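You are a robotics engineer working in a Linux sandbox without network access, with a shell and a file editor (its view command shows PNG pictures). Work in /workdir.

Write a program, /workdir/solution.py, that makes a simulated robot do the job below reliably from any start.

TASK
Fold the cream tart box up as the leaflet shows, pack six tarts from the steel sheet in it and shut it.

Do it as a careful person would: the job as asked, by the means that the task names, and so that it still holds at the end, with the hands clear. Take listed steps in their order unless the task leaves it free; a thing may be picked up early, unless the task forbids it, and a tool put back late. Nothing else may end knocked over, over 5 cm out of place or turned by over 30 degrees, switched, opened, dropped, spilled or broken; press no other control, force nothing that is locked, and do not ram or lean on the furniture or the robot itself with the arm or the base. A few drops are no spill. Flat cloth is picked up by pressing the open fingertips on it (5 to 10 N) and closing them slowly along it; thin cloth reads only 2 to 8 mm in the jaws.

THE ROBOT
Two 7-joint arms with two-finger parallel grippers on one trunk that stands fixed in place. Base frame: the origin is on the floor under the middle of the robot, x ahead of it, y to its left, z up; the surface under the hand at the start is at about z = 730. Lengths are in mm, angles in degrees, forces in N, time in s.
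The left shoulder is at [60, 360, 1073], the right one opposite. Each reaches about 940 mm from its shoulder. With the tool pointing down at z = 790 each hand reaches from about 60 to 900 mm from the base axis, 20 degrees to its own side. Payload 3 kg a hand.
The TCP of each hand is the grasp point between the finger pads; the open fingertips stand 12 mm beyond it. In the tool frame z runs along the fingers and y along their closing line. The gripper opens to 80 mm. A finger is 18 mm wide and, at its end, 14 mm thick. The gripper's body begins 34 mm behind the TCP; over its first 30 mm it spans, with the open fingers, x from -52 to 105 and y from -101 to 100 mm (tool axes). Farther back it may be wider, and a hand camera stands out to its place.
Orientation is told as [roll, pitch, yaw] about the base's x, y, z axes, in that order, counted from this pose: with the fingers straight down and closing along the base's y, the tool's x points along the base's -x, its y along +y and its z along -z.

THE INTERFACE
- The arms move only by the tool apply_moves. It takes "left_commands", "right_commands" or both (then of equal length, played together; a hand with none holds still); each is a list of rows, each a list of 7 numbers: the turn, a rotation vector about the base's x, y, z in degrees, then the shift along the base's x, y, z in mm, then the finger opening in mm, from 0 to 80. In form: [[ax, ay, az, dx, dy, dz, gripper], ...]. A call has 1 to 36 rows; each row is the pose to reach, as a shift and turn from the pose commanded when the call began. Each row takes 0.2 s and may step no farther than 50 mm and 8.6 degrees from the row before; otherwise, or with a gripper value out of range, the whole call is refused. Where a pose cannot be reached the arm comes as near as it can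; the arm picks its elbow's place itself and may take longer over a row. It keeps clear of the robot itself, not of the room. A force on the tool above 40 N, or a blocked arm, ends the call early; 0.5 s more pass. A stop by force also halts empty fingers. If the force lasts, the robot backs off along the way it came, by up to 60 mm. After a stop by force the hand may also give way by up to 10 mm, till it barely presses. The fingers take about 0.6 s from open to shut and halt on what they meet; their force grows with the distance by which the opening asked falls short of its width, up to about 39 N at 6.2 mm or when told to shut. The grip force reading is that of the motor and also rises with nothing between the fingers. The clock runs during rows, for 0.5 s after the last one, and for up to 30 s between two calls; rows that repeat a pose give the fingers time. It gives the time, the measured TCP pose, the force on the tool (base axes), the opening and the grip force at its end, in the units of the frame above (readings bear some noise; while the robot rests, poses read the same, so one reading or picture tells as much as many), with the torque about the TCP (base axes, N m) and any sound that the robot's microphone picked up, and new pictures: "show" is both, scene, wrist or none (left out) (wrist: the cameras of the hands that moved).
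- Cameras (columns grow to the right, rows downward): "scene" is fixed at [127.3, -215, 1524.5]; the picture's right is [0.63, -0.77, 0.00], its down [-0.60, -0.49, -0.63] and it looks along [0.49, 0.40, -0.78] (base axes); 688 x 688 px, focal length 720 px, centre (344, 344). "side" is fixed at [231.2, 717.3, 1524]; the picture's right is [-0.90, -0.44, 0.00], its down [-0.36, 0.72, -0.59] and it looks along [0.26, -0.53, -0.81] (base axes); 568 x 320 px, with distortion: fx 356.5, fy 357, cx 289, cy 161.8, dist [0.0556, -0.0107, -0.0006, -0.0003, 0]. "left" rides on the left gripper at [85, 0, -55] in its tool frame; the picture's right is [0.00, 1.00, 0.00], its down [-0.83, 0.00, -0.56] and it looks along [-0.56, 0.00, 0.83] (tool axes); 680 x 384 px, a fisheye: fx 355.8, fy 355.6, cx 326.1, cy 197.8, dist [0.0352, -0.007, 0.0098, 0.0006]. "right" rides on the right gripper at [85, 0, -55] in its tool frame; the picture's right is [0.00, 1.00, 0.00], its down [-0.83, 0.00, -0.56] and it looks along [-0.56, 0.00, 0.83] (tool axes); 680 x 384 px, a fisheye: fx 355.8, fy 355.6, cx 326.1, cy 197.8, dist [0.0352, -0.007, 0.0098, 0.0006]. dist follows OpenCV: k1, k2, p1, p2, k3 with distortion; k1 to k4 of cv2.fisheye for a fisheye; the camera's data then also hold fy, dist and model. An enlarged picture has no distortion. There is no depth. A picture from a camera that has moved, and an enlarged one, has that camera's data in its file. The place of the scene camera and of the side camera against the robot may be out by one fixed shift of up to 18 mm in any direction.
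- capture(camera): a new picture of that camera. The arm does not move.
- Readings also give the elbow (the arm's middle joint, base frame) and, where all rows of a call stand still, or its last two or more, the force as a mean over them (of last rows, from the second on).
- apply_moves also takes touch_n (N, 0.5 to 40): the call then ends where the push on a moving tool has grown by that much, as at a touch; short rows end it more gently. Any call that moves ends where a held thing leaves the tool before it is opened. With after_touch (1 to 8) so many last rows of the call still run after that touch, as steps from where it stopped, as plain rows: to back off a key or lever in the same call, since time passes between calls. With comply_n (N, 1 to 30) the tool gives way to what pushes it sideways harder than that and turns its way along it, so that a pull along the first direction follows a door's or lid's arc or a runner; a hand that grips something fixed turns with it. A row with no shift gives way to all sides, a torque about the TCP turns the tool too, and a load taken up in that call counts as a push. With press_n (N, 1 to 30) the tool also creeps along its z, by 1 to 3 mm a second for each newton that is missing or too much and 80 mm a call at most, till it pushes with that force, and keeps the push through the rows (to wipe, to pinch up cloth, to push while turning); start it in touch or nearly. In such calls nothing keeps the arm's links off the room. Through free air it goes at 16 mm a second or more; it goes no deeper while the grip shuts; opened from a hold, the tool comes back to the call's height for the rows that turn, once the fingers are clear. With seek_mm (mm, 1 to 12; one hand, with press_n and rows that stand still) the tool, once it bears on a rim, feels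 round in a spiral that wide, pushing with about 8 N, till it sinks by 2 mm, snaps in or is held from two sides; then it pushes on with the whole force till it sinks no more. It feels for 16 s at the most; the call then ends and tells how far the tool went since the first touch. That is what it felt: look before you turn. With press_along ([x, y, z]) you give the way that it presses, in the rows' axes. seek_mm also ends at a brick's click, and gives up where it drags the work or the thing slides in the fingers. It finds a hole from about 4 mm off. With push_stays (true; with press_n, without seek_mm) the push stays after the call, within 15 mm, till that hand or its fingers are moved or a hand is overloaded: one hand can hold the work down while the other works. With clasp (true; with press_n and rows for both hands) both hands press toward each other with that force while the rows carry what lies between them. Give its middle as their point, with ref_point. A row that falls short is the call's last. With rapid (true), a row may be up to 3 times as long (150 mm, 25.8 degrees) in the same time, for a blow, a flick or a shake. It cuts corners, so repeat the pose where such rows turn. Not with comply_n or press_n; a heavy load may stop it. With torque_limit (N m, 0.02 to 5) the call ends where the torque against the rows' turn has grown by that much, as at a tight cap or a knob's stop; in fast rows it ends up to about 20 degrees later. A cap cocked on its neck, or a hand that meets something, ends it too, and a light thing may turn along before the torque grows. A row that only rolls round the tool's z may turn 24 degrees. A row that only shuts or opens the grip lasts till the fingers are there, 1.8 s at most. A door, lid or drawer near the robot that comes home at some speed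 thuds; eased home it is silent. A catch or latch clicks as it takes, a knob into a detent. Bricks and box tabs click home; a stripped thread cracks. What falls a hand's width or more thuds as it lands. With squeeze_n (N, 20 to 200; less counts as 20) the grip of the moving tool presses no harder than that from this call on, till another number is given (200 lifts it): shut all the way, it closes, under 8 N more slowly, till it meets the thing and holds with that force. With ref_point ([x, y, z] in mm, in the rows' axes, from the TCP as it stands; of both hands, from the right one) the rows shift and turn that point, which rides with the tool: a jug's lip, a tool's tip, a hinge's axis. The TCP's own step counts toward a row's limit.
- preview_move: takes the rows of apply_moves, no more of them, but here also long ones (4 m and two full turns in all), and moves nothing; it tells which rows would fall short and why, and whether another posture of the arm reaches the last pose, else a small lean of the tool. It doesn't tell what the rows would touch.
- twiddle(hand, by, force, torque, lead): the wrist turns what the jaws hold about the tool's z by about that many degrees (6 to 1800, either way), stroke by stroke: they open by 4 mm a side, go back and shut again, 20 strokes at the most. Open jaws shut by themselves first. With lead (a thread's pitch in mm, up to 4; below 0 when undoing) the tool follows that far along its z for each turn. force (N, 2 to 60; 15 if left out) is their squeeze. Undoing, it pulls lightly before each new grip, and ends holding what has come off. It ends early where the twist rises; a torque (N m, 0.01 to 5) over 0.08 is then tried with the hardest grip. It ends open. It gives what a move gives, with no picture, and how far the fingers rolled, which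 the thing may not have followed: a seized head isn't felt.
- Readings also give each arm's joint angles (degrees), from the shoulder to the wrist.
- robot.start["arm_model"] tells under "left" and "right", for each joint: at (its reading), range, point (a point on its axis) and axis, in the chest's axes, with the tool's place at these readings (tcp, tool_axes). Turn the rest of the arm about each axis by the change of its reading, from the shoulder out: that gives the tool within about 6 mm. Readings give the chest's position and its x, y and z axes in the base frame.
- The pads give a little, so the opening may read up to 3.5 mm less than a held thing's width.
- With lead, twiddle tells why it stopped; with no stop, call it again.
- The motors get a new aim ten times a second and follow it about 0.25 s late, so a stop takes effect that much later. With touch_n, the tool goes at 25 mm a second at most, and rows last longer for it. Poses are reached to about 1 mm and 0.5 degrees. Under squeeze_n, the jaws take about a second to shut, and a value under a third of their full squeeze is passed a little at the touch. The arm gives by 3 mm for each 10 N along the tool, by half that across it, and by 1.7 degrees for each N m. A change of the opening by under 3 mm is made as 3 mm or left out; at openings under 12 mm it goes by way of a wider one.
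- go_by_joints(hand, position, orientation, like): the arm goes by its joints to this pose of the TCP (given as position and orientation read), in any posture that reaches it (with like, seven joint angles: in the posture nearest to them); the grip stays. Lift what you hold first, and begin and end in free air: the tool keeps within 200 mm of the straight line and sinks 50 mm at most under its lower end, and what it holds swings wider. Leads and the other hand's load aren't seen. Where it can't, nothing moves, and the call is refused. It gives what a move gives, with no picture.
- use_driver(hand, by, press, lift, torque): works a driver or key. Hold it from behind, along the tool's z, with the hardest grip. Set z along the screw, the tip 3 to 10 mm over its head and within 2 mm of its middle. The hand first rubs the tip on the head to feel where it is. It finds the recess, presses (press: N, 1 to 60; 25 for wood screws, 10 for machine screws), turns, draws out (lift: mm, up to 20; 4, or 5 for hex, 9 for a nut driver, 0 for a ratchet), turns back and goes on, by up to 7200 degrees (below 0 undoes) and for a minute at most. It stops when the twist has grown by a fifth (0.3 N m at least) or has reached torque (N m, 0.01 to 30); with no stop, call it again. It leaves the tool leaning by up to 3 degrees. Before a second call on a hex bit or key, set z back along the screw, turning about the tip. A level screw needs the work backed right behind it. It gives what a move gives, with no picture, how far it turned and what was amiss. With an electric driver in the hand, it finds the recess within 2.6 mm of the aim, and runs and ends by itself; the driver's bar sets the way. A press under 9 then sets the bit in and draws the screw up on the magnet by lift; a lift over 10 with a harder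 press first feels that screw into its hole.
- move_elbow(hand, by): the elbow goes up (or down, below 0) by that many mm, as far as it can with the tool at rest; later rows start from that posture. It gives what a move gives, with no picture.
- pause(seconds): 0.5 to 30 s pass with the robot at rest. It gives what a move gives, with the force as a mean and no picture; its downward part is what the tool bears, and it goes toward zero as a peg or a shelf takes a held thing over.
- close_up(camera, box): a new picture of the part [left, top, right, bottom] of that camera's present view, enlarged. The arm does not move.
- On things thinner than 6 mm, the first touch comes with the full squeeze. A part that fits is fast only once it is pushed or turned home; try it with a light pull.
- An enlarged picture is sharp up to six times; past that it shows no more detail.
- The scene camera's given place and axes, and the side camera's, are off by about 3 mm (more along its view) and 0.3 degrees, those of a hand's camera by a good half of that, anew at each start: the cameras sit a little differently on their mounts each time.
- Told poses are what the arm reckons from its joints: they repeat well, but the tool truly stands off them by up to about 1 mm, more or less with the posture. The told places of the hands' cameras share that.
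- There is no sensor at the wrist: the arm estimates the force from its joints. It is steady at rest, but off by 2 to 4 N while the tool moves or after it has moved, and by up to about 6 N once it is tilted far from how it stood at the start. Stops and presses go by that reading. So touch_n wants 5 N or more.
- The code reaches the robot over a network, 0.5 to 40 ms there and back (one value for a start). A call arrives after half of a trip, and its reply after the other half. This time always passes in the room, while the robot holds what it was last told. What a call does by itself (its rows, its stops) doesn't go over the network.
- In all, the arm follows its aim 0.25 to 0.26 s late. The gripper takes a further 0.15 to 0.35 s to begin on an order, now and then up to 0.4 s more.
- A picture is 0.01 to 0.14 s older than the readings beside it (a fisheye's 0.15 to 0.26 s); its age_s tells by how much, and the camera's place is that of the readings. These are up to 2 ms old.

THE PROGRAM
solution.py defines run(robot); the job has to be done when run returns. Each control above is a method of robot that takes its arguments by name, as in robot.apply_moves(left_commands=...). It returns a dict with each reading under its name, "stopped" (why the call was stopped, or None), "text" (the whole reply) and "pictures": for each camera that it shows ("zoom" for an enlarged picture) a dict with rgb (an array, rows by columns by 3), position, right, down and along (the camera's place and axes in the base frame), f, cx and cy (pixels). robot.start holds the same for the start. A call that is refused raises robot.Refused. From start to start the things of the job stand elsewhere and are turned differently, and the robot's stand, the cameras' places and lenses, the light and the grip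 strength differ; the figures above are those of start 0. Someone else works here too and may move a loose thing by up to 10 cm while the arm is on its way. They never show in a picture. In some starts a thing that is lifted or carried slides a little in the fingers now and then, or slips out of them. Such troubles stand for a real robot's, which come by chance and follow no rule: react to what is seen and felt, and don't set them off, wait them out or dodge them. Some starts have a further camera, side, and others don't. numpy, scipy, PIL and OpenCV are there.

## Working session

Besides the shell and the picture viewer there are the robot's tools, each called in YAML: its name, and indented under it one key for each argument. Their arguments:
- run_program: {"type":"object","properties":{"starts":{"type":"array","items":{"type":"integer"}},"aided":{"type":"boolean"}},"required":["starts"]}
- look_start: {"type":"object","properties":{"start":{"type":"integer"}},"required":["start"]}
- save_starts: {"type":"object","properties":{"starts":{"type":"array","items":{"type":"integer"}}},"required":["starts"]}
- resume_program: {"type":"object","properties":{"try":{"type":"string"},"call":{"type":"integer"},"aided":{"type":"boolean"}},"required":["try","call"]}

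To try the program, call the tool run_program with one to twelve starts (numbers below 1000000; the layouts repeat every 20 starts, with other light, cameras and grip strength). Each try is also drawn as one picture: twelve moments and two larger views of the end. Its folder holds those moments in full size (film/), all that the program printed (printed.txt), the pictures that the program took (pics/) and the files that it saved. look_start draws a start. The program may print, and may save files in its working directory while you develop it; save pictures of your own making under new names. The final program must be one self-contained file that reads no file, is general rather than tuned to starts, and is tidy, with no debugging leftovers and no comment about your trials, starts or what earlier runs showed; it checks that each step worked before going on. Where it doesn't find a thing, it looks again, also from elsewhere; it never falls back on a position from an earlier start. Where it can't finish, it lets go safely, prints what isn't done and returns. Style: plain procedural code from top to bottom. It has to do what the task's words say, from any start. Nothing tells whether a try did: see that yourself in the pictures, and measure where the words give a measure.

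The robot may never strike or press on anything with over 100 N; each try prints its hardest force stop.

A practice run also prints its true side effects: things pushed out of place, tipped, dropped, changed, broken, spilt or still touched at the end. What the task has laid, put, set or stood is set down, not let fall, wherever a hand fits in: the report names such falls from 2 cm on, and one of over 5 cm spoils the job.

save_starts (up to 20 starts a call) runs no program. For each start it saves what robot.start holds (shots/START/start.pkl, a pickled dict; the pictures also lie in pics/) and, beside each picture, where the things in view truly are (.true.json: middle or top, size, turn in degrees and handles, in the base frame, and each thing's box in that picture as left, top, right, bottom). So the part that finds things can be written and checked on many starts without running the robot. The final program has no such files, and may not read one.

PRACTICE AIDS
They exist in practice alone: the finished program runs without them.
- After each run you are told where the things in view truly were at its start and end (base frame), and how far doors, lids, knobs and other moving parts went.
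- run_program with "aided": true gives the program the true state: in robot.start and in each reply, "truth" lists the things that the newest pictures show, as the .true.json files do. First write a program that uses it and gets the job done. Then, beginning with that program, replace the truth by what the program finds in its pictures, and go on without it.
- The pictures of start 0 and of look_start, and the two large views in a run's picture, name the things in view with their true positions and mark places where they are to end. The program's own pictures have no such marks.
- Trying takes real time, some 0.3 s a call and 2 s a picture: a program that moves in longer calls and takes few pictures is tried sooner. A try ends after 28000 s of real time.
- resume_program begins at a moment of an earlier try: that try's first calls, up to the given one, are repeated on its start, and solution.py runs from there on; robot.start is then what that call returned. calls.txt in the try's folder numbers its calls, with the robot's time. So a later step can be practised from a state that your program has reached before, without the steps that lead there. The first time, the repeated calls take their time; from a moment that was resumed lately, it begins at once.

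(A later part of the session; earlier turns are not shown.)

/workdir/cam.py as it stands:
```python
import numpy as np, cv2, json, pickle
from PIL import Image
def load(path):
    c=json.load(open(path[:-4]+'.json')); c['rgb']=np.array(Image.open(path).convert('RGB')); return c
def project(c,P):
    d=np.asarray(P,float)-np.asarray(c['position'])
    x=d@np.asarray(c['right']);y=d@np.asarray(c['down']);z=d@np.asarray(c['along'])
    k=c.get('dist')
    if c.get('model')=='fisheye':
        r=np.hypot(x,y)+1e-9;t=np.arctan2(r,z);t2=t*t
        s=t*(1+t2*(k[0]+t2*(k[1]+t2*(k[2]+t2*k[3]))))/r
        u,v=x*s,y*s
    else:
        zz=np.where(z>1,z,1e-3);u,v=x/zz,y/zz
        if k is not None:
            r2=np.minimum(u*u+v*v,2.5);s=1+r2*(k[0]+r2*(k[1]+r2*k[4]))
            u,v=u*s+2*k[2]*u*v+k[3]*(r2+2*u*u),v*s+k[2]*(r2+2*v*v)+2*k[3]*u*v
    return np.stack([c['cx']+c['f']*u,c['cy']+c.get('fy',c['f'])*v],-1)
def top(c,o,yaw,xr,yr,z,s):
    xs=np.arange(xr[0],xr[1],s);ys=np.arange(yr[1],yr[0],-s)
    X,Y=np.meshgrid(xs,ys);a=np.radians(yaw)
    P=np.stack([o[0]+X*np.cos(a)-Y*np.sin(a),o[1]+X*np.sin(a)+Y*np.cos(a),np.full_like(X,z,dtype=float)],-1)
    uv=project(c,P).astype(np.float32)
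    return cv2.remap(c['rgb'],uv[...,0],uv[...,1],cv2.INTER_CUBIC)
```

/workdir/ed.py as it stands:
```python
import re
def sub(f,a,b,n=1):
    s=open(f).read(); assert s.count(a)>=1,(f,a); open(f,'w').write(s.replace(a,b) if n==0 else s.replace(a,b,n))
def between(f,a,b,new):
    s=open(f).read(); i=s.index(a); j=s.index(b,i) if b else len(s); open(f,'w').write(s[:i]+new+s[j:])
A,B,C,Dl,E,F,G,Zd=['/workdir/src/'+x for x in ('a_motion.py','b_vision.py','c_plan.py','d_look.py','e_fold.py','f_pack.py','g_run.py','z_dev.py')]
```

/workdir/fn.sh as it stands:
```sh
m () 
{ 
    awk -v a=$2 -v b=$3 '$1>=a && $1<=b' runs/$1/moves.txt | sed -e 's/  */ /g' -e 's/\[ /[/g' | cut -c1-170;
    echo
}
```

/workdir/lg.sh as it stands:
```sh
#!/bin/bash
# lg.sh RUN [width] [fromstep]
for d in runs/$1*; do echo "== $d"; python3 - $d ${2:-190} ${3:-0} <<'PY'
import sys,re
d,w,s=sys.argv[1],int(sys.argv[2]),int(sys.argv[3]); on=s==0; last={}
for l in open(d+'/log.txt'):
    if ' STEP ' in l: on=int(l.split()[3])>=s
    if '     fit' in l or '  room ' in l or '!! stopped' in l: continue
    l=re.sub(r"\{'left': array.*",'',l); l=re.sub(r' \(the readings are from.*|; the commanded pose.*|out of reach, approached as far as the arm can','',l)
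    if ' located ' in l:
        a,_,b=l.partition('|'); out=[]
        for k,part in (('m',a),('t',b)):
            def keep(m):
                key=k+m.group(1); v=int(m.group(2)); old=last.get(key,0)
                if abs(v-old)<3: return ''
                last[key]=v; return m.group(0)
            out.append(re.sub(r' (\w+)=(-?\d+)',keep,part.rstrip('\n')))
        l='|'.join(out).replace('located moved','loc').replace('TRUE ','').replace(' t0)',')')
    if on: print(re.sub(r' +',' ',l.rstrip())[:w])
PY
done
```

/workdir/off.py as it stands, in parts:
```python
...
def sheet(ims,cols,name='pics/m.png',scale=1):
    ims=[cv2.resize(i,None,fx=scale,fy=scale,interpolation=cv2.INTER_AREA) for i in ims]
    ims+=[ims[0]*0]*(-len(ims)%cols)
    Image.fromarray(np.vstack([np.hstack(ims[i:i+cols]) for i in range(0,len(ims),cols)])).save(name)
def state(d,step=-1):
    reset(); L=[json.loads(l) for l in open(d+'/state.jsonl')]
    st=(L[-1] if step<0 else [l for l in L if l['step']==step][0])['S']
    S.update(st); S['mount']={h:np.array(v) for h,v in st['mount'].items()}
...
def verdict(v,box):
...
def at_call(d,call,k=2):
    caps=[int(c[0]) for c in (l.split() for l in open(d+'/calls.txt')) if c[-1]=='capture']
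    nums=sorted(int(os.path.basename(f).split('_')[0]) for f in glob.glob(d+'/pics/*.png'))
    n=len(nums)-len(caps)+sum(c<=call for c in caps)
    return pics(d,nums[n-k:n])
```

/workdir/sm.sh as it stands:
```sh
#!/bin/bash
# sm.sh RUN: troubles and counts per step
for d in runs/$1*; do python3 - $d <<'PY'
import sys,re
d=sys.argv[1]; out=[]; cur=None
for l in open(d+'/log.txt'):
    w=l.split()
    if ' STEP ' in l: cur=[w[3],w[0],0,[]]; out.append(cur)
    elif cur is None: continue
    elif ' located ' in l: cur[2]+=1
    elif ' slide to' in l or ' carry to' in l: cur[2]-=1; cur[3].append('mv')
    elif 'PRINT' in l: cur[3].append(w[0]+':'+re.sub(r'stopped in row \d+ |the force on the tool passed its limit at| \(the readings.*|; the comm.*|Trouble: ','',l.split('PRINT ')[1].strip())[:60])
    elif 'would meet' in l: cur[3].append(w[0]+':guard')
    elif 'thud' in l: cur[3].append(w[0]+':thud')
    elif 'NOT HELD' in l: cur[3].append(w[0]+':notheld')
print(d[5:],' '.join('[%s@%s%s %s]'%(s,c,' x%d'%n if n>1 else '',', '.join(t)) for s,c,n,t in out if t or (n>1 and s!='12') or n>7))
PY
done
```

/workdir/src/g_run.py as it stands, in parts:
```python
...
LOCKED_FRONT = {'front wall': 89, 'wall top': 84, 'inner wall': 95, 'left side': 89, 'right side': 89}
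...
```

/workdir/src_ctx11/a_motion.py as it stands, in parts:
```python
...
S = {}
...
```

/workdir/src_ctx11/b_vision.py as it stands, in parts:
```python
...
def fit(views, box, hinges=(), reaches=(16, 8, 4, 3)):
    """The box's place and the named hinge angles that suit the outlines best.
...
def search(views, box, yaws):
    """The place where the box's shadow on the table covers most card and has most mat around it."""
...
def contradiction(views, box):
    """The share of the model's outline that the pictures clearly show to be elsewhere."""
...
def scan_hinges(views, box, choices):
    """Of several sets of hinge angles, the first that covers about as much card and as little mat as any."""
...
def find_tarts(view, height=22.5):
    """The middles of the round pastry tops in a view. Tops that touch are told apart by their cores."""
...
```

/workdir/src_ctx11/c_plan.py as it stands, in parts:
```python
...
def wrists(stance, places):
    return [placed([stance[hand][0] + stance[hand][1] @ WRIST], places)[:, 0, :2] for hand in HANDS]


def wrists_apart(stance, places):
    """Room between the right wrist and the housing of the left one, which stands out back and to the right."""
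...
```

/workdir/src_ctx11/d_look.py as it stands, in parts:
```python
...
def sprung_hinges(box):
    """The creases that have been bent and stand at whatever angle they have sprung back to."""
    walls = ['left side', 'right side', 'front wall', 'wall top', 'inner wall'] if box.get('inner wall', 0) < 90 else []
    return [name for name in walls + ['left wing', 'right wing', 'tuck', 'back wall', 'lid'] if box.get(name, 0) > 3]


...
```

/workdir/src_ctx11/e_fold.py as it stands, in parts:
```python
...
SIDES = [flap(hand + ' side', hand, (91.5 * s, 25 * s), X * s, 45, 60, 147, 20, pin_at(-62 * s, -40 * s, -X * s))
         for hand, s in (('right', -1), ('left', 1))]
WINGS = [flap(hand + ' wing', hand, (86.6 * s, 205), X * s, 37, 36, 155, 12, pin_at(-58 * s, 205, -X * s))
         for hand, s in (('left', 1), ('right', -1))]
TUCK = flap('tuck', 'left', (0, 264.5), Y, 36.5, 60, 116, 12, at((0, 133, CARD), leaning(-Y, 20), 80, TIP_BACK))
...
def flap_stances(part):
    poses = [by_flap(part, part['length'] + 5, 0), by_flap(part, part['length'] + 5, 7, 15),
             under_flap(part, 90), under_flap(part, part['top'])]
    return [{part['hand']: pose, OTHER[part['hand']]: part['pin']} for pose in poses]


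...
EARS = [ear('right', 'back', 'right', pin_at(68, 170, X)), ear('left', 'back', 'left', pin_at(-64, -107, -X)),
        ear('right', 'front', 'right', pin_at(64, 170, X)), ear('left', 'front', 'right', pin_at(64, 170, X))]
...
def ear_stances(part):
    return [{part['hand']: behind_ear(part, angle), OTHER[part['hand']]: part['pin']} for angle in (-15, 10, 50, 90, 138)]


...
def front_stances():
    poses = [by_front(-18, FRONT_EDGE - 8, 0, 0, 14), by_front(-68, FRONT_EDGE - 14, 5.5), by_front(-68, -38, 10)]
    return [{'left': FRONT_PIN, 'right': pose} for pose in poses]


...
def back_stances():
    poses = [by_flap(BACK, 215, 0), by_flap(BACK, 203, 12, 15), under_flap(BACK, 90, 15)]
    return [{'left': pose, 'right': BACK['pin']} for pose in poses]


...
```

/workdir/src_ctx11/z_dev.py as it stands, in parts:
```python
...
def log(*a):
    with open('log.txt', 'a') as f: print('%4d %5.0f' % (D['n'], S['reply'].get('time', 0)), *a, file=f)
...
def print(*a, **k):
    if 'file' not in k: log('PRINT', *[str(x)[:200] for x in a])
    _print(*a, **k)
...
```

```bash
cd /workdir && ls runs/099_start40/pics | grep png | awk -F_ '$1>=0' | tail -75 | tr '\n' ' '; sed -n '424,456p' runs/099_start40/calls.txt | cut -c1-150; cat off.py
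```

```text
415_right.png 417_right.png 428_left.png 429_right.png 430_right.png 431_right.png 434_left.png 435_right.png 438_right.png 440_right.png 454_left.png 455_right.png 456_right.png 458_right.png 460_right.png 467_left.png 468_right.png 471_right.png 473_right.png 484_left.png 485_right.png 486_right.png 488_right.png 490_right.png 497_left.png 498_right.png 500_right.png 502_right.png 514_left.png 515_right.png 516_right.png 518_right.png 520_right.png 527_left.png 528_right.png 530_right.png 532_right.png 540_left.png 541_right.png 542_right.png 544_right.png 546_right.png 553_left.png 554_right.png 557_right.png 559_right.png 571_left.png 572_right.png 573_right.png 575_right.png 577_right.png 584_left.png 585_right.png 587_right.png 589_right.png 597_left.png 598_right.png 599_right.png 600_right.png 604_left.png 605_right.png 607_right.png 609_right.png 617_left.png 618_right.png 619_right.png 621_right.png 623_right.png 630_left.png 631_right.png 634_right.png 636_left.png 637_right.png 656_left.png 657_right.png 424 854.9 s apply_moves
425 854.9 s capture
426 858.3 s apply_moves
427 858.4 s capture
428 860.0 s apply_moves
429 860.7 s apply_moves
430 861.8 s apply_moves
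431 863.9 s pause
432 865.0 s apply_moves
433 866.4 s apply_moves
434 868.4 s pause
435 869.7 s apply_moves
436 870.7 s apply_moves
437 871.6 s apply_moves
438 871.6 s capture
439 871.7 s capture
440 871.9 s capture
441 874.6 s apply_moves
442 874.7 s capture
443 875.8 s apply_moves
444 875.9 s capture
445 876.6 s apply_moves
446 877.4 s apply_moves
447 878.1 s apply_moves
448 879.2 s apply_moves
449 880.8 s apply_moves
450 884.5 s apply_moves
451 884.5 s capture
452 884.6 s capture
453 887.9 s apply_moves
454 887.9 s capture
455 890.8 s apply_moves
456 890.8 s capture
import glob,json,time,sys,os
import numpy as np
from PIL import Image
from cam import load
np.set_printoptions(precision=2,suppress=True,linewidth=220)
for f in sorted(glob.glob('/workdir/src/[a-g]_*.py')): exec(compile(open(f).read(),f,'exec'))
def reset():
    S.clear(); S.update(mat={},mount={h:np.zeros(7) for h in HANDS},shoulder={'left':np.array([60,360,1073.]),'right':np.array([60,-360,1073.])})
def views_in(d):
    out=[]
    for f in sorted(glob.glob(d+'/pics/*.png'),key=lambda f:int(os.path.basename(f).split('_')[0])):
        h=os.path.basename(f)[:-4].split('_')[1]
        if h in HANDS:
            c=load(f); v=view_of(h,c); v['file']=f; v['pic']=c; out.append(v)
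    return out
def draw(v,box,reach=4):
    im=straightened(v['pic'])[0].astype(np.uint8).copy()
    for p in outline_points(v,box)[2]: cv2.circle(im,tuple(int(round(x)) for x in p),1,(255,0,0),-1)
    for p in edge_matches(v,box,reach)[2]: cv2.circle(im,tuple(int(round(x)) for x in p),1,(0,255,0),-1)
    return im
def sheet(ims,cols,name='pics/m.png',scale=1):
    ims=[cv2.resize(i,None,fx=scale,fy=scale,interpolation=cv2.INTER_AREA) for i in ims]
    ims+=[ims[0]*0]*(-len(ims)%cols)
    Image.fromarray(np.vstack([np.hstack(ims[i:i+cols]) for i in range(0,len(ims),cols)])).save(name)
def state(d,step=-1):
    reset(); L=[json.loads(l) for l in open(d+'/state.jsonl')]
    st=(L[-1] if step<0 else [l for l in L if l['step']==step][0])['S']
    S.update(st); S['mount']={h:np.array(v) for h,v in st['mount'].items()}
def pics(d,nums):
    out=[]
    for n in nums:
        f=glob.glob(d+'/pics/%03d_*.png'%n)[0]; h=os.path.basename(f)[:-4].split('_')[1]
        c=load(f); v=view_of(h,c); v['file']=f; v['pic']=c; out.append(v)
    return out
def last(d,k=2):
    return pics(d,sorted(int(os.path.basename(f)[:3]) for f in glob.glob(d+'/pics/*.png'))[-k:])
def verdict(v,box):
    im=straightened(v['pic'])[0].astype(np.uint8).copy()
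    _,_,spots,normals=outline_points(v,box)
    if len(spots):
      inner,outer=sample(v['warmth'],spots[:,None]+normals[:,None]*[[-4],[4]],0.6).T
      for p,i,o in zip(spots,inner,outer):
        c=(255,0,0) if i<0.3 else (255,0,255) if 0.95<o<1.5 else (0,255,0) if i>0.8 and o<0.3 else (255,255,0)
        cv2.circle(im,tuple(int(round(x)) for x in p),2,c,-1)
    return im[20:500,110:810]
def at_call(d,call,k=2):
    caps=[int(c[0]) for c in (l.split() for l in open(d+'/calls.txt')) if c[-1]=='capture']
    nums=sorted(int(os.path.basename(f).split('_')[0]) for f in glob.glob(d+'/pics/*.png'))
    n=len(nums)-len(caps)+sum(c<=call for c in caps)
    return pics(d,nums[n-k:n])
```

```bash
cd /workdir && cat > t_a.py <<'E'
from off import *
d='runs/099_start40'; state(d,12)
ims=[]
for c in (425,427,438+1,440,454,456):
    v=at_call(d,c,1)[0]; im=v['pic']['rgb'].copy(); cv2.putText(im,str(c),(10,30),0,1,(255,255,0),2); ims.append(im)
sheet(ims,2)
E
python3 t_a.py
```

```text
(no output)
```

View /workdir/pics/m.png

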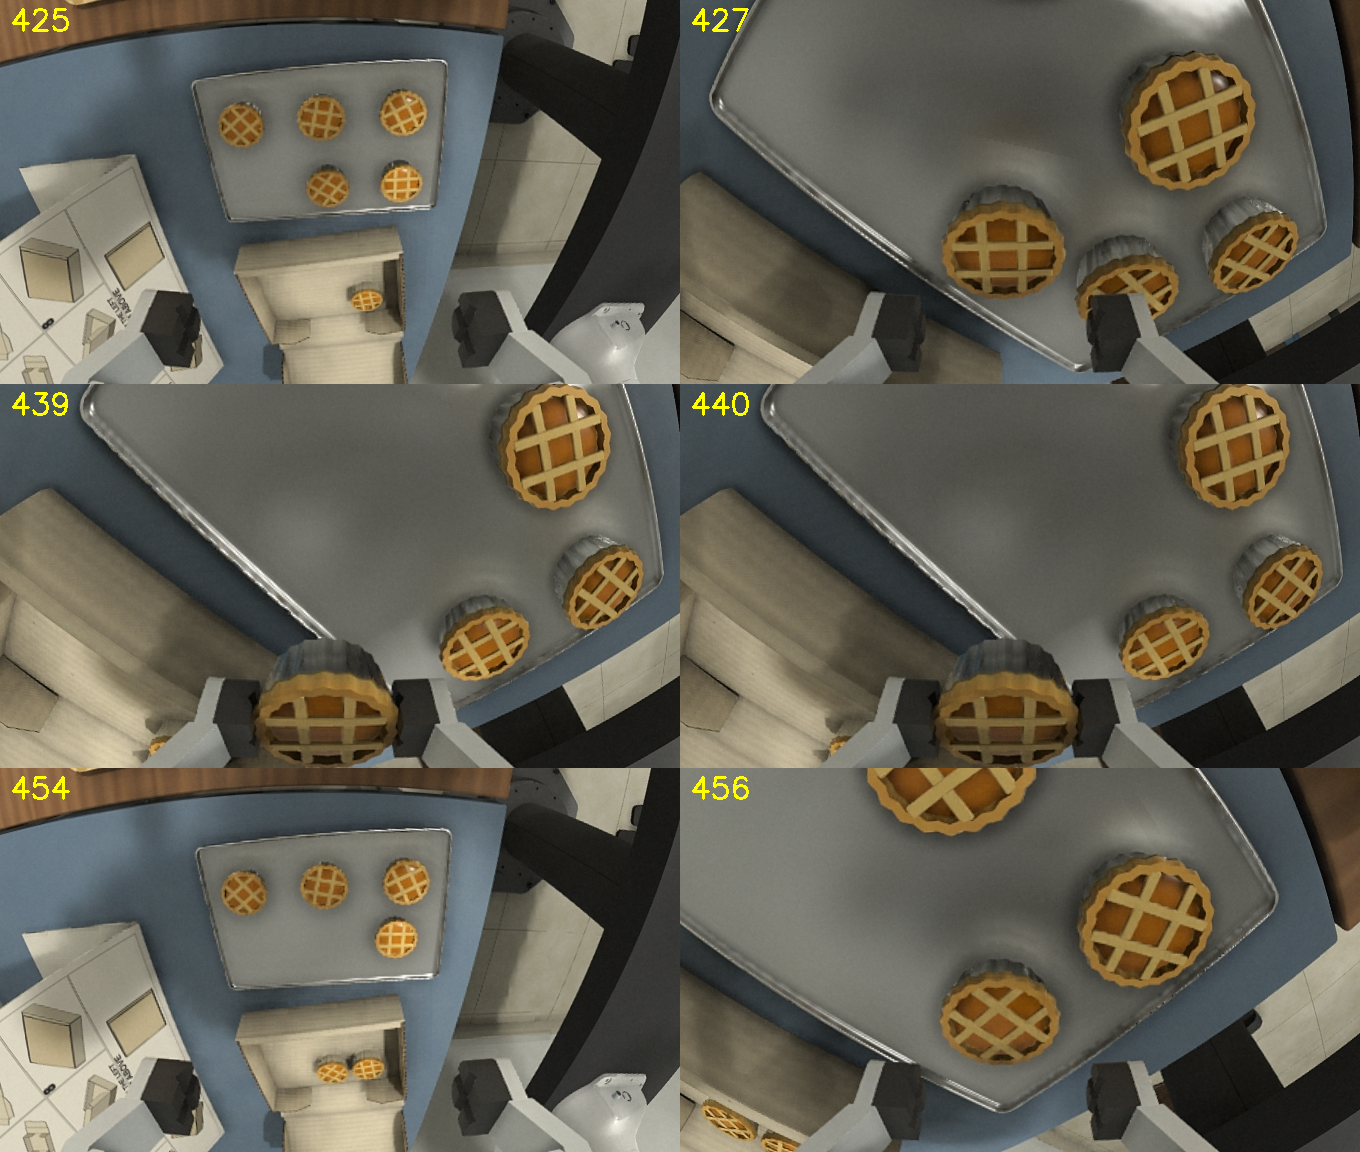

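```bash
cd /workdir && cat > t_a.py <<'E'
from off import *
d='runs/099_start40'; state(d,12)
for c in (425,427,439,454,456):
    v=at_call(d,c,1)[0]; print(c,np.round(find_tarts(v)).tolist())
E
python3 t_a.py; grep -n "tarts in" runs/099_start40/log.txt | sed -n '3,4p'; ./sm.sh 099 | cut -c1-400
```

```text
425 [[629.0, -49.0], [556.0, -55.0], [551.0, 19.0], [500.0, 191.0], [484.0, -60.0], [478.0, 13.0]]
427 [[555.0, -55.0], [550.0, 19.0], [483.0, -60.0]]
439 [[555.0, -55.0], [489.0, -0.0], [482.0, -61.0]]
454 [[629.0, -49.0], [556.0, -55.0], [546.0, 198.0], [501.0, 190.0], [487.0, -2.0], [483.0, -60.0]]
456 [[545.0, 196.0], [488.0, -3.0], [482.0, -61.0]]
156: 425   855   tarts in [[-47.0, 26.0]] out [[556.0, -55.0], [484.0, -60.0], [629.0, -49.0], [551.0, 19.0], [478.0, 13.0]] TRUE [[501.0, 193.0, 743.0], [557.0, -54.0, 744.0], [484.0, -60.0, 744.0], [630.0, -48.0, 744.0], [479.0, 14.0, 744.0], [551.0, 20.0, 744.0]]
166: 454   888   tarts in [[-47.0, 26.0], [-1.0, 26.0]] out [[556.0, -55.0], [483.0, -60.0], [629.0, -49.0], [487.0, -2.0]] TRUE [[501.0, 193.0, 743.0], [487.0, 1.0, 742.0], [546.0, 201.0, 743.0], [630.0, -48.0, 744.0], [484.0, -60.0, 744.0], [557.0, -54.0, 744.0]]
099_start40 [1@9 mv, mv] [2@62 mv] [3@97 mv] [5@141 mv] [6@168 mv] [7@194 x2 mv, mv] [8@258 mv] [10@311 mv] [12@365 x9 386:notheld, 387:notheld, 387:the tart has slipped, 551:notheld, 552:notheld, 552:the tart has slipped] [13@585 607:The box is folded, packed and shut.]
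099_start42 [1@9 mv, mv] [2@57 mv] [3@93 mv, 117:guard] [5@138 mv] [6@166 mv] [7@194 x2 mv] [8@248 mv] [9@282 x6 301:guard, 301:a hand fell short of its aim, 302:guard, 302:On letting go: a hand fell short of its aim, 329:guard, 329:a hand fell short of its aim, 330:guard, 330:On letting go: a hand fell short of its aim, 331:guard, 331:On letting go: a hand fell short of its aim, 332:guard, 332:On
099_start43 [1@9 mv] [2@48 mv] [3@85 mv] [5@132 mv] [6@159 mv] [7@186 x2 mv, 218:(right hand): the held thing left the tool] [8@235 mv] [9@270 x6 290:guard, 290:a hand fell short of its aim, 291:guard, 291:On letting go: a hand fell short of its aim, 318:guard, 318:a hand fell short of its aim, 319:guard, 319:On letting go: a hand fell short of its aim, 346:guard, 346:a hand fell short of its aim,
099_start46 [1@10 mv] [3@69 81:guard] [6@118 mv] [7@146 x3 ] [8@221 mv] [10@281 mv] [13@512 535:The box is folded, packed and shut.]
099_start47 [1@10 x2 mv] [5@130 mv] [7@175 192:(right hand): the held thing left the tool, 194:guard, 194:On letting go: a hand fell short of its aim, 208:Not done: the box cannot be made out]
099_start53 [2@36 mv] [3@75 mv] [5@121 mv] [7@167 x2 192:guard, 192:a hand fell short of its aim, 194:guard, 194:On letting go: a hand fell short of its aim] [8@208 mv] [10@265 mv] [13@495 517:The box is folded, packed and shut.]
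```

```bash
cd /workdir && . fn.sh; ./lg.sh 099_start42 220 8 | sed -n '1,22p'; m 099_start42 283 304; grep -n "survey" runs/099_start4[23]/log.txt | cut -c1-220
```

```text
== runs/099_start42
 248 506 STEP 8 do_flap left wing
 248 506 carry to [533. 314. 70.]
 259 527 loc 1.2 (532.4 314.0 69.7) | (534 315 70)
 270 545 pushed 7 [20. 0. 0.]
 282 582 loc 0.4 (532.5 314.1 69.7) lw=93 | (534 315 70) lw=92
 282 582 STEP 9 do_flap right wing
 293 600 pushed 7 [-21. -1. 7.]
 301 631 !! ["left hand : row 3 (row 3: the arm would meet the robot's body; short by 11.0 mm and 0.0 degrees)"]
 301 632 PRINT Trouble: a hand fell short of its aim
 302 632 !! ['left hand : row 6 (row 6: the arm would meet the other arm; short by 6.0 mm and 0.0 degrees)']
 302 634 PRINT On letting go: a hand fell short of its aim
 307 642 loc 1.2 (534.0 315.7 69.8) rw=93 | (535 316 70) rw=92
 321 662 pushed 13 [-2. -1. -0.]
 329 693 !! ["left hand : row 3 (row 3: the arm would meet the robot's body; short by 10.0 mm and 0.0 degrees)"]
 329 694 PRINT Trouble: a hand fell short of its aim
 330 694 !! ["left hand : row 5 (row 5: the arm would meet the robot's body; short by 9.0 mm and 0.0 degrees)"]
 330 695 PRINT On letting go: a hand fell short of its aim
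 331 695 !! ["left hand : row 5 (row 5: the arm would meet the robot's body; short by 9.0 mm and 0.0 degrees)"]
 331 697 PRINT On letting go: a hand fell short of its aim
 332 697 !! ["left hand : row 5 (row 5: the arm would meet the robot's body; short by 9.0 mm and 0.0 degrees)"]
 332 698 PRINT On letting go: a hand fell short of its aim
283 585.6 go L* [57.6 205.3 140. ] F [0. -1.3 -0.3] g79.6/0.1 sw 2 ey 362 | R* [-227.9 205.5 140.8] F [-1.1 0.1 -1. ] g36.5/0.0 sw 1 ey -191 | 
284 589.6 go L* [58.9 205.1 74.4] F [-0.3 1.5 0.5] g79.6/0.1 sw 24 ey 433 | R* [-137.8 205.3 74.3] F [-0.1 1.2 -0.1] g36.5/0.0 sw 1 ey -116 | 
287 591.5 press_down L* [57.6 205. 6. ] F [-0.3 1. 1.1] g79.6/0.0 sw 65 ey 528 | R [-137.9 205.1 74.4] F [-1. -0.2 -1.1] g36.5/0.0 sw 1 ey -116 | 
288 593.0 press_down L* [57.7 204.6 2.8] F [0.9 2.9 25.4] g79.6/0.1 sw 67 ey 549 | R [-138.2 205.2 74.5] F [-1. 0.3 -0.7] g36.5/0.1 sw 1 ey -116 | 
289 593.8 press_down L* [57.7 204.6 2.8] F [1. 3.1 25.5] g79.6/0.1 sw 66 ey 550 | R [-138.2 205.2 74.4] F [-1. 0.4 -0.7] g36.5/0.1 sw 1 ey -116 | 
290 595.3 skim_height L [57.7 204.6 2.8] F [0.9 3.3 26.4] g79.6/0.0 sw 66 ey 550 | R* [-137.4 205.2 3.2] F [-0.7 -0.1 0.4] g36.5/0.0 sw 1 ey -92 | 
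291 597.3 skim_height L [57.7 204.6 2.8] F [1.1 2.6 25. ] g79.6/0.0 sw 66 ey 550 | R* [-137.6 205.1 -0.3] F [-1.7 2.2 2.8] g36.1/0.1 sw 1 ey -91 | 
292 598.4 skim_height L [57.6 204.6 2.8] F [0.9 3. 25.4] g79.6/0.1 sw 66 ey 550 | R* [-137.7 204.3 0.8] F [-0.4 -0.3 -0.7] g36.5/0.1 sw 1 ey -92 | 
293 600.1 push_edge L [59.6 204.4 2.8] F [6. 2.3 24.2] g79.6/0.0 sw 67 ey 550 | R* [-132. 204.9 -0.2] F [-20.9 -0.8 6.6] g36.3/0.1 sw 1 ey -89 | 
294 605.1 fold_flap L [61. 204.2 2.8] F [8.3 1.9 24.1] g79.6/0.1 sw 67 ey 550 | R* [-111. 204.9 31. ] F [-10. -0.6 4.1] g36.3/0.0 sw 2 ey -100 | 
295 607.8 fold_flap L [60.7 204.1 2.8] F [7.2 1.9 24.8] g79.6/0.1 sw 67 ey 550 | R* [-139.1 204.9 4.5] F [-1.6 0.9 -1.2] g36.5/0.1 sw 2 ey -99 | 
296 609.4 fold_flap L [57.6 204.7 2.8] F [7.1 1.1 24.4] g79.6/0.0 sw 67 ey 550 | R* [-129.4 204.8 3.9] F [-2.2 0.2 -1.1] g36.5/0.0 sw 0 ey -94 | 
297 614.5 fold_flap L [57.5 204.6 2.8] F [6.7 2. 24.5] g79.6/0.0 sw 67 ey 550 | R* [-70.3 204.9 14.2] F [-4.3 0.4 3.1] g36.5/0.1 sw 1 ey -80 | 
299 629.7 fold_flap L [57.2 204.6 3. ] F [5.6 2.2 25.1] g79.6/0.0 sw 67 ey 550 | R* [-121.4 204.6 74.9] F [-0.8 1.1 -1.2] g36.5/0.0 sw 1 ey -107 | 
300 630.9 lift_off L* [57.8 204.6 6.9] F [0.2 1.1 -0.5] g79.6/0.0 sw 65 ey 546 | R [-121.3 204.6 75.1] F [-0.9 1. -1.2] g36.5/0.1 sw 1 ey -107 | 
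301 632.0 lift_off L* [57.5 204.1 53.1] F [-0.4 1.7 0.7] g79.6/0.1 sw 45 ey 486 | R [-121.4 204.7 75. ] F [-0.6 -0.3 -1.4] g36.5/0.1 sw 1 ey -107 | 
302 634.4 let_go L* [57.4 204.6 69. ] F [-0.2 0.9 -1.3] g79.6/0.0 sw 20 ey 420 | R* [-121.3 204.5 87.4] F [-0.9 -0.1 -2.3] g36.5/0.1 sw 1 ey -111 | 
303 636.7 let_go L* [58.2 204.9 100.4] F [-0.1 2.1 -1.2] g79.6/0.0 sw 28 ey 452 | R* [-121.4 204.2 99. ] F [-0.6 -0.2 -1.3] g36.5/0.1 sw 1 ey -115 | 
304 639.6 go L* [113.5 149.2 279.8] F [-1.8 1.5 0.1] g79.6/0.1 sw 23 ey 483 | R* [-139.2 55.4 278.9] F [-1.1 0.3 -1.1] g79.8/0.0 sw 0 ey -188 | 

runs/099_start42/log.txt:1:   0     0 STEP 0 survey 
runs/099_start42/log.txt:4:   9    12   survey (466.7 256.2 -9.5)  TRUE (468 257 -9 t0)  edge 238.0 wall 784.0 leaflet [656. 268.  -6.] [390.5 -47.9] [ 74.4 145.6] {'left': array([ 0.2, -0.5,  1.2, -0.2, -0.2,  0.4,  0.3
runs/099_start43/log.txt:1:   0     0 STEP 0 survey 
runs/099_start43/log.txt:4:   9    12   survey (471.3 220.9 -11.8)  TRUE (471 222 -12 t0)  edge 238.0 wall 780.0 leaflet [680. 248.   8.] [397.9 -71. ] [145.1  75.9] {'left': array([-0.9,  0.9, -0.1,  0. ,  0. ,  0. ,  0
```

```bash
cd /workdir && cat > t_a.py <<'E'
from off import *
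import re
# for all two-handed steps in recent runs: place, wrists_apart, left reach, max swing, guard
for d in sorted(glob.glob('runs/099*')):
    state(d,1); L=[json.loads(l) for l in open(d+'/state.jsonl')]
    mv=[l for l in open(d+'/moves.txt')]; lg=open(d+'/log.txt').read().split('\n')
    print(d,'wall',S['wall'])
    for st,nx in zip(L,L[1:]+[{'call':9999}]):
        i=st['step']
        if not 1<=i<=11: continue
        stances=([flap_stances(p) for p in SIDES]+[ear_stances(p) for p in EARS]+[front_stances()]+[flap_stances(p) for p in WINGS]+[flap_stances(TUCK),back_stances()])[i-1]
        first=[int(l.split()[0]) for l in mv if st['call']<int(l.split()[0])<=nx['call'] and ('press_down' in l or 'skim' in l)][0]
        loc=[l for l in lg if (' located ' in l or ' survey (' in l) and int(l.split()[0])<first][-1]
        place=[float(x) for x in re.search(r'\(([-\d. ]+)\)',loc).group(1).split()]
        wa=min(wrists_apart(s,[place])[0] for s in stances); lw=wrists(stances[0],[place])[0][0]
        sw=[int(re.search(r'sw (-?\d+)',l).group(1)) for l in mv if first<=int(l.split()[0])<=min(first+12,nx['call'])]
        g=sum('would meet' in l for l in lg if l.strip() and st['call']<int(l.split()[0])<=nx['call'])
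        if wa<25 or g or max(sw)>15: print('  step',i,np.round(place),'apart %.0f reach %.0f lw_y %.0f'%(wa,np.linalg.norm(lw-[60,360]),lw[1]),'sw',sw[0],max(sw),'guards',g)
E
python3 t_a.py
```

```text
runs/099_start40 wall 828.0Traceback (most recent call last):
  File "/workdir/t_a.py", line 15, in <module>
    wa=min(wrists_apart(s,[place])[0] for s in stances); lw=wrists(stances[0],[place])[0][0]
  File "/workdir/t_a.py", line 15, in <genexpr>
    wa=min(wrists_apart(s,[place])[0] for s in stances); lw=wrists(stances[0],[place])[0][0]
           ~~~~~~~~~~~~^^^^^^^^^^^
  File "/workdir/src/c_plan.py", line 72, in wrists_apart
    left_back, right_back = (np.exp(1j * np.angle(S['shoulder'][hand] @ [1, 1j, 0] - wrist))
    ^^^^^^^^^^^^^^^^^^^^^
  File "/workdir/src/c_plan.py", line 72, in <genexpr>
    left_back, right_back = (np.exp(1j * np.angle(S['shoulder'][hand] @ [1, 1j, 0] - wrist))
                                                  ~~~~~~~~~~~~~~~~~~~~^~~~~~~~~~~~
TypeError: unsupported operand type(s) for @: 'list' and 'list'
```

```bash
cd /workdir && python3 - <<'E'
from ed import *
sub('off.py',"S.update(st); S['mount']={h:np.array(v) for h,v in st['mount'].items()}","S.update(st)\n    for k in ('mount','shoulder'): S[k]={h:np.array(v) for h,v in st[k].items()}\n    S['chest']=np.array(S['chest'])")
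E
cp t_a.py t_apart.py; python3 t_apart.py
```

```text
runs/099_start40 wall 828.0
  step 1 [552. 283.  22.] apart -20 reach 534 lw_y 344 sw 47 48 guards 0
  step 2 [532. 289.  31.] apart -20 reach 589 lw_y 388 sw 44 45 guards 0
  step 3 [520. 276.  36.] apart -68 reach 425 lw_y 453 sw 55 55 guards 0
  step 7 [486. 338.  30.] apart 11 reach 436 lw_y 445 sw 54 55 guards 0
  step 10 [549. 174.  10.] apart 73 reach 453 lw_y 485 sw 11 18 guards 0
runs/099_start42 wall 784.0
  step 1 [455. 264.  26.] apart -19 reach 435 lw_y 327 sw 54 54 guards 0
  step 2 [437. 262.  32.] apart -18 reach 492 lw_y 363 sw 46 51 guards 0
  step 3 [473. 262.  26.] apart -74 reach 409 lw_y 445 sw 56 56 guards 1
  step 7 [415. 311.  28.] apart 11 reach 366 lw_y 418 sw 59 60 guards 0
  step 8 [532. 314.  70.] apart -35 reach 362 lw_y 514 sw 39 61 guards 0
  step 9 [532. 314.  70.] apart -31 reach 311 lw_y 440 sw 65 67 guards 63
  step 11 [421. 254.  10.] apart 21 reach 364 lw_y 550 sw -8 -8 guards 0
runs/099_start43 wall 780.0
  step 1 [474. 234.  17.] apart -20 reach 467 lw_y 290 sw 52 52 guards 0
  step 2 [428. 227.  31.] apart -15 reach 485 lw_y 326 sw 47 52 guards 0
  step 3 [476. 229.  39.] apart -52 reach 365 lw_y 404 sw 59 60 guards 0
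  step 7 [417. 290.  28.] apart 19 reach 364 lw_y 397 sw 59 60 guards 0
  step 8 [533. 290.  70.] apart -35 reach 353 lw_y 490 sw 51 62 guards 0
  step 9 [534. 290.  70.] apart -25 reach 306 lw_y 415 sw 66 67 guards 11
  step 11 [444. 238.  10.] apart 25 reach 376 lw_y 534 sw -6 -6 guards 0
runs/099_start46 wall 780.0
  step 1 [502. 255.  25.] apart -19 reach 483 lw_y 318 sw 51 51 guards 0
  step 2 [503. 255.  25.] apart -20 reach 569 lw_y 342 sw 44 46 guards 0
  step 3 [503. 257.  26.] apart -75 reach 437 lw_y 439 sw 54 54 guards 1
  step 7 [402. 247.  18.] apart 12 reach 367 lw_y 352 sw 59 60 guards 0
  step 8 [627. 248.  76.] apart -12 reach 408 lw_y 431 sw 49 57 guards 0
  step 9 [628. 248.  76.] apart 7 reach 383 lw_y 354 sw 58 58 guards 0
  step 11 [430. 248.   4.] apart 16 reach 395 lw_y 548 sw 4 4 guards 0
runs/099_start47 wall 680.0
  step 1 [462. 150.  30.] apart 1 reach 459 lw_y 216 sw 50 50 guards 0
  step 2 [468. 151.  31.] apart -5 reach 536 lw_y 249 sw 38 44 guards 0
  step 3 [468. 152.  31.] apart -45 reach 379 lw_y 333 sw 56 56 guards 0
  step 7 [400. 207.  26.] apart 40 reach 353 lw_y 314 sw -6 -5 guards 1
runs/099_start53 wall 680.0
  step 1 [539. 153.  34.] apart 3 reach 527 lw_y 221 sw 44 44 guards 0
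  step 2 [440. 165.  29.] apart -8 reach 509 lw_y 260 sw 39 46 guards 0
  step 3 [476. 141.  28.] apart -48 reach 397 lw_y 323 sw 54 55 guards 0
  step 7 [410. 188.  28.] apart 52 reach 361 lw_y 296 sw -7 -7 guards 2
  step 8 [537. 120.  66.] apart -1 reach 347 lw_y 329 sw 36 61 guards 0
  step 9 [538. 120.  66.] apart 23 reach 330 lw_y 256 sw 0 0 guards 0
```

```bash
cd /workdir && . fn.sh; ./lg.sh 099_start47 260 7; m 099_start47 176 197 | cut -c1-160; ./lg.sh 099_start53 260 7 | head -12; m 099_start53 184 197
```

```text
== runs/099_start47
 175 402 STEP 7 do_front
 187 417 pushed 11 [ -2. -20. 1.]
 192 436 PRINT Trouble: stopped in row 4 (right hand): the held thing left the tool
 194 436 !! ['right hand : row 8 (row 8: the arm would meet the other arm; short by 16.0 mm and 0.0 degrees)']
 194 439 PRINT On letting go: a hand fell short of its aim
 208 455 PRINT Not done: the box cannot be made out
176 405.6 go L* [55.5 92.1 78.2] F [-1.2 -0.6 1.7] g80.1/0.1 sw -1 ey 344 | R* [-18.4 -205.2 80.5] F [0.8 -1.1 0.4] g13.6/0.1 sw -5 ey -207 | 
179 407.2 press_down L* [54.8 91.7 6. ] F [-1.9 -0.3 1. ] g80.1/0.2 sw -6 ey 333 | R [-18.2 -204.9 80.8] F [-0.2 -0.2 -1.1] g13.6/0.1 sw -5 ey -207 | 
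180 408.7 press_down L* [54.9 91.9 2.9] F [-6.7 1.5 21.6] g79.8/0.1 sw -5 ey 330 | R [-18.5 -205. 80.8] F [-0.7 -0.5 -1.1] g13.6/0.1 sw -5 ey -207 | 
181 409.5 press_down L* [54.9 91.9 2.8] F [-7.1 1.7 24.7] g79.8/0.0 sw -5 ey 330 | R [-18.6 -205. 80.8] F [-0.7 -0.6 -1.2] g13.6/0.1 sw -5 ey -207 | 
182 411.2 skim_height L [54.9 91.9 2.8] F [-7.8 1.5 24.7] g79.8/0.1 sw -5 ey 330 | R* [-17.8 -195.2 2.2] F [-0.9 -2. -1.8] g13.6/0.1 sw -6 ey -173 | 
183 413.1 skim_height L [55. 91.9 2.8] F [-6.6 1.7 23.8] g79.8/0.0 sw -5 ey 330 | R* [-18.1 -194.8 0.3] F [-2.9 -2.7 6.8] g14.0/0.1 sw -6 ey -171 | 
184 414.2 skim_height L [55. 91.9 2.8] F [-7.1 1.9 24.5] g79.8/0.2 sw -5 ey 330 | R* [-18.4 -194.9 0.4] F [-1.2 -1.3 0.4] g13.6/0.1 sw -6 ey -172 | 
185 415.9 push_edge L [55.8 92.3 2.9] F [-5.6 4.3 24.1] g79.8/0.0 sw -5 ey 331 | R* [-18.6 -190. 0.5] F [-1.9 -13.4 -0.2] g12.2/0.0 sw -5 ey -170 | 
186 416.6 push_edge L [55.9 92.6 2.8] F [-4.1 5.7 24.3] g79.8/0.0 sw -5 ey 331 | R* [-18.7 -189.4 0.4] F [-2.5 -15.7 -0.2] g11.9/0.0 sw -5 ey -169 | 
187 417.3 push_edge L [56.1 93.2 2.7] F [-3.1 7.8 24.5] g79.8/0.0 sw -5 ey 331 | R* [-18.7 -188.7 0.5] F [-1.9 -20.3 0.7] g11.5/0.0 sw -5 ey -169 | 
188 420.8 lift_front_edge L [56.3 93.6 2.7] F [-2.4 8.4 23.9] g79.8/0.0 sw -5 ey 331 | R* [-18.4 -164.8 47.8] F [-1.6 -7.9 -0.1] g12.9/0.0 sw -12 ey -208 | 
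189 423.1 lift_front_edge L [56.3 93.4 2.7] F [-2.6 7.4 24.1] g79.8/0.1 sw -5 ey 331 | R* [-18.5 -197.6 3.7] F [-0.6 3.3 2.4] g13.3/0.1 sw -15 ey -205 | 
190 431.3 roll_front L [56.3 93. 2.8] F [-2.7 5.9 24.4] g79.8/0.0 sw -5 ey 331 | R* [-67.3 -69. 56.1] F [0.9 -1. 6.3] g38.1/1.1 sw -13 ey -184 | 
191 434.0 roll_front L [56.3 92.9 2.8] F [-2.9 5.8 24.3] g79.8/0.0 sw -5 ey 331 | R* [-67.5 -68.7 12.5] F [0.9 1.6 4.8] g38.1/0.9 sw -4 ey -143 | 
192 435.5 roll_front L [56.2 92.9 3.1] F [-2.3 1. 2.6] g80.1/0.0 sw -5 ey 330 | R* [-68.5 -64.8 11.4] F [-0.8 -2.3 -0.1] g24.1/3.9 sw -4 ey -141 | 
193 436.4 let_go L* [56.3 92.7 2.9] F [-3.7 1.3 10.1] g79.8/0.1 sw -5 ey 330 | R [-68.5 -65.1 11.2] F [-1.3 -1.5 -0.2] g24.1/2.8 sw -4 ey -141 | 
194 438.9 let_go L [56.4 92.6 2.9] F [-4.2 1.6 12.8] g80.1/0.1 sw -5 ey 330 | R* [-68.2 -65.4 42.1] F [-1.6 -1.5 -1.5] g47.9/0.0 sw -4 ey -155 | 
195 441.8 let_go L* [57.2 92.9 96.6] F [-0.9 -1.6 -0.8] g80.1/0.1 sw 0 ey 351 | R* [-68.5 -65.1 98.9] F [0.7 -1.1 -1.3] g47.9/0.0 sw -3 ey -183 | 
196 445.4 go L* [63.9 180.8 276.7] F [-0.9 -0.6 -0.9] g80.1/0.0 sw 1 ey 348 | R* [-52.3 -62.9 279.2] F [-1.1 -0.8 -0.9] g80.1/0.0 sw 0 ey -252 | 

== runs/099_start53
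 167 356 STEP 7 do_front
 178 371 pushed 9 [ -2. -16. 1.]
 191 401 !! ['heard: click, click']
 192 403 !! ['right hand : row 8 (row 8: the arm would meet the other arm; short by 17.0 mm and 0.0 degrees)']
 192 406 PRINT Trouble: a hand fell short of its aim
 194 406 !! ['right hand : row 5 (row 5: the arm would meet the other arm; short by 9.0 mm and 0.0 degrees)']
 194 408 PRINT On letting go: a hand fell short of its aim
 198 415 loc 1.3 (410.4 189.4 28.0) rs=89 ls=89 fw=89 wt=84 iw=95 | (409 189 28) ls=89 rs=89 fw=89 wt=81 rfe=90 iw=98
 208 427 loc 0.6 (410.9 189.4 28.0) | (410 189 28) wt=87 lfe=90 iw=92
 208 427 STEP 8 do_flap left wing
 208 427 carry to [536. 119. 66.]
184 390.9 roll_front L [55.8 91.9 3. ] F [-0.8 5.3 26.6] g79.9/0.0 sw -7 ey 318 | R* [-68.3 -66.5 11.6] F [-1.4 0.2 2.8] g22.8/10.4 sw -5 ey -149 | 
185 392.8 roll_front L [55.8 91.8 3. ] F [-1.2 5. 26.5] g79.9/0.1 sw -7 ey 318 | R* [-68. -67.6 12.1] F [0. 2.6 -1.1] g21.1/12.4 sw -5 ey -151 | 
186 394.6 roll_front L [55.8 91.6 3.2] F [-1.9 3.9 26.8] g79.9/0.1 sw -7 ey 319 | R* [-67.8 -68.9 14. ] F [0.3 2.2 -2.9] g19.0/11.2 sw -5 ey -152 | 
187 396.4 roll_front L [55.9 91.4 3.3] F [-1.8 3.2 25.9] g79.9/0.2 sw -7 ey 320 | R* [-67.9 -70. 15.9] F [1.9 -1.2 -3. ] g16.3/12.3 sw -4 ey -152 | 
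188 398.3 roll_front L [55.9 91.4 3.4] F [-1.8 3.7 26.2] g79.7/0.0 sw -7 ey 320 | R* [-68.1 -71.2 17.3] F [2.2 0.7 -4. ] g12.9/10.1 sw -4 ey -153 | 
189 400.1 roll_front L [55.9 91.3 3.2] F [-1.8 2.9 25.8] g79.9/0.0 sw -7 ey 319 | R* [-67.9 -73. 15.4] F [3.4 1. -2.6] g9.7/21.0 sw -4 ey -153 | 
190 401.2 roll_front L [55.9 91.3 3.1] F [-1.3 2.8 25.3] g79.9/0.1 sw -7 ey 318 | R* [-68.2 -73.3 14.8] F [2.6 0.6 -2.4] g9.4/5.7 sw -4 ey -152 | 
191 403.4 roll_front L [55.9 91.3 3. ] F [-0.6 2.9 25.4] g79.9/0.0 sw -7 ey 318 | R* [-67.2 -73.5 8. ] F [0.2 -2.2 8.8] g9.5/6.0 sw -4 ey -149 | 
192 405.5 roll_front L [55.9 91.3 3. ] F [-0.7 3.1 25.4] g79.9/0.1 sw -7 ey 318 | R* [-68.1 -74.3 48.9] F [0.1 0.8 -0.8] g29.6/0.1 sw -4 ey -169 | 
193 406.4 let_go L* [55.9 91.3 3. ] F [-1.9 4.8 32. ] g79.9/0.0 sw -7 ey 318 | R [-68.1 -74.1 48.9] F [-0.2 0.7 -0.8] g29.6/0.0 sw -4 ey -169 | 
194 408.1 let_go L [55.9 91.3 3. ] F [-1.8 4.8 31.7] g79.9/0.1 sw -7 ey 318 | R* [-68. -73.8 50.6] F [0.1 -0.2 -1.3] g29.6/0.0 sw -4 ey -169 | 
195 411.0 let_go L* [54.1 92.1 88.1] F [0.3 1.6 0.4] g79.9/0.0 sw -1 ey 342 | R* [-68.1 -73.8 99.3] F [-0.3 0.6 -0.9] g29.6/0.1 sw -3 ey -194 | 
196 414.6 go L* [61.4 181.6 267.9] F [0.7 1.1 0.2] g79.9/0.0 sw 1 ey 360 | R* [-64.2 -57.4 279.4] F [-0.3 -1.6 0.9] g79.6/0.1 sw 0 ey -265 | 
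```

```bash
cd /workdir && grep -n "fit" runs/099_start47/log.txt | tail -6 | cut -c1-150; . fn.sh; m 099_start43 213 222; cat > t_a.py <<'E'
from off import *
d='runs/099_start47'; state(d,7)
vs=at_call(d,198,2)
loose = [{'front wall': a, 'wall top': b, 'inner wall': c}
             for a, b, c in ((70, 60, 60), (51, 52, 63), (55, 55, 45), (50, 45, 15), (52, 30, 4), (50, 10, 4), (48, 0, 0),
                             (35, 0, 0), (20, 0, 0), (10, 0, 0), (0, 0, 0))]
ch=[LOCKED_FRONT]+loose
box={**S['box'],**ch[0]}
print(box)
b=fit(vs,box); print(b[0]['x'],b[0]['y'],b[0]['yaw'],b[1:])
b=scan_hinges(vs,b[0],ch); print(b)
b,n,s=fit(vs,b,sprung_hinges(b),(10,6,4,3)); print(b,n,s,contradiction(vs,b))
t={**S['box'],'front wall':49,'wall top':55,'inner wall':31}
t,n,s=fit(vs,t,sprung_hinges(t),(10,6,4,3)); print(t,n,s,contradiction(vs,t))
sheet([verdict(v,x) for x in (b,t) for v in vs],2)
E
python3 t_a.py
```

```text
61: 178   406      fit (400.9 207.3 25.5)  n 322 spread 0.12 contra 0.00
62: 178   406      fit hover 0.5
68: 198   445      fit (413.3 190.8 25.7)  n 140 spread 0.49 contra 0.29
69: 201   448      fit (413.2 190.6 25.7)  n 141 spread 0.44 contra 0.30
70: 204   450      fit (414.0 188.6 25.7)  n 142 spread 0.49 contra 0.34
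71: 207   452      fit (414.1 188.9 25.7)  n 141 spread 0.52 contra 0.36
213 455.1 roll_front L [55.8 92. 3.1] F [-1.4 4.4 25.2] g79.8/0.0 sw 60 ey 611 | R* [-68.1 -69.9 55. ] F [0.2 0.7 4.2] g38.0/0.1 sw -11 ey -144 | 
214 457.9 roll_front L [55.8 91.9 3.1] F [-1.4 4.4 25. ] g79.8/0.1 sw 60 ey 611 | R* [-68.5 -69.9 11.6] F [-0.6 2.7 4.5] g38.2/1.4 sw -4 ey -111 | 
215 459.2 roll_front L [55.7 91.8 3.1] F [-0.9 4.1 24.6] g79.8/0.1 sw 60 ey 611 | R* [-69.1 -65.3 10.6] F [-3.9 -0.5 4.7] g24.4/5.0 sw -4 ey -109 | 
216 460.5 roll_front L [55.8 91.7 3.1] F [-0.5 3.5 24.6] g79.8/0.0 sw 60 ey 611 | R* [-68.9 -66.8 11.2] F [-4.6 -0.6 5.2] g21.0/15.5 sw -4 ey -110 | 
217 462.4 roll_front L [55.9 91.6 3.1] F [-1.7 3.8 24.7] g79.8/0.0 sw 59 ey 611 | R* [-68.5 -69.4 12.3] F [-4. 0.8 3.1] g16.4/11.7 sw -4 ey -111 | 
218 463.9 roll_front L [56. 90.8 3.5] F [-0.4 0.7 1.1] g79.8/0.1 sw 59 ey 611 | R* [-67.7 -73.5 13.2] F [-0.3 -0.1 2.6] g9.4/4.6 sw -4 ey -112 | 
219 464.9 let_go L* [55.9 90.8 3.3] F [-1.7 3.2 12.4] g79.8/0.0 sw 59 ey 611 | R [-68. -73.4 12.9] F [1.5 0.2 1.7] g9.4/4.5 sw -4 ey -112 | 
220 467.9 let_go L [55.9 90.8 3.3] F [-1.6 3.4 12.7] g79.8/0.0 sw 59 ey 611 | R* [-68.2 -73.2 100. ] F [0.7 -1.7 0.2] g33.4/0.0 sw -3 ey -143 | 
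221 470.9 let_go L* [56.1 91.3 98.5] F [0.3 0.1 -1.2] g79.8/0.0 sw 47 ey 580 | R [-67.9 -73.1 99.7] F [0.7 -1.9 0.5] g33.4/0.2 sw -3 ey -143 | 
222 474.4 go L* [57.4 179.6 279.4] F [-0.3 -0.8 -0.8] g79.8/0.1 sw 33 ey 534 | R* [-70.2 -58.4 280.2] F [-0.3 0.3 1.2] g79.8/0.1 sw 1 ey -201 | 

{'x': 400.42286226035486, 'y': 207.1736842783861, 'yaw': 25.489887457302633, 'right side': 89, 'left side': 89, 'right back ear': 82, 'left back ear': 82, 'right front ear': 82, 'left front ear': 82, 'front wall': 89, 'wall top': 84, 'inner wall': 95}
413.16099565468113 190.6512743341197 25.612987533899936 (147, 0.44770060453797533)
{'x': 413.16099565468113, 'y': 190.6512743341197, 'yaw': 25.612987533899936, 'right side': 89, 'left side': 89, 'right back ear': 82, 'left back ear': 82, 'right front ear': 82, 'left front ear': 82, 'front wall': 89, 'wall top': 84, 'inner wall': 95}
{'x': 413.29752968573905, 'y': 190.7984197747836, 'yaw': 25.67327543943825, 'right side': 89, 'left side': 89, 'right back ear': 82, 'left back ear': 82, 'right front ear': 82, 'left front ear': 82, 'front wall': 89, 'wall top': 84, 'inner wall': 95} 140 0.4927378251945687 0.2889733840304182
{'x': 398.6300504048526, 'y': 213.7799535212754, 'yaw': 24.750906478195837, 'right side': 84.86003073682298, 'left side': 84.58063226869486, 'right back ear': 82, 'left back ear': 82, 'right front ear': 82, 'left front ear': 82, 'front wall': 48.72022537991727, 'wall top': 54.43955959925626, 'inner wall': 31.956436218722022} 291 0.46179822723970926 0.0
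```

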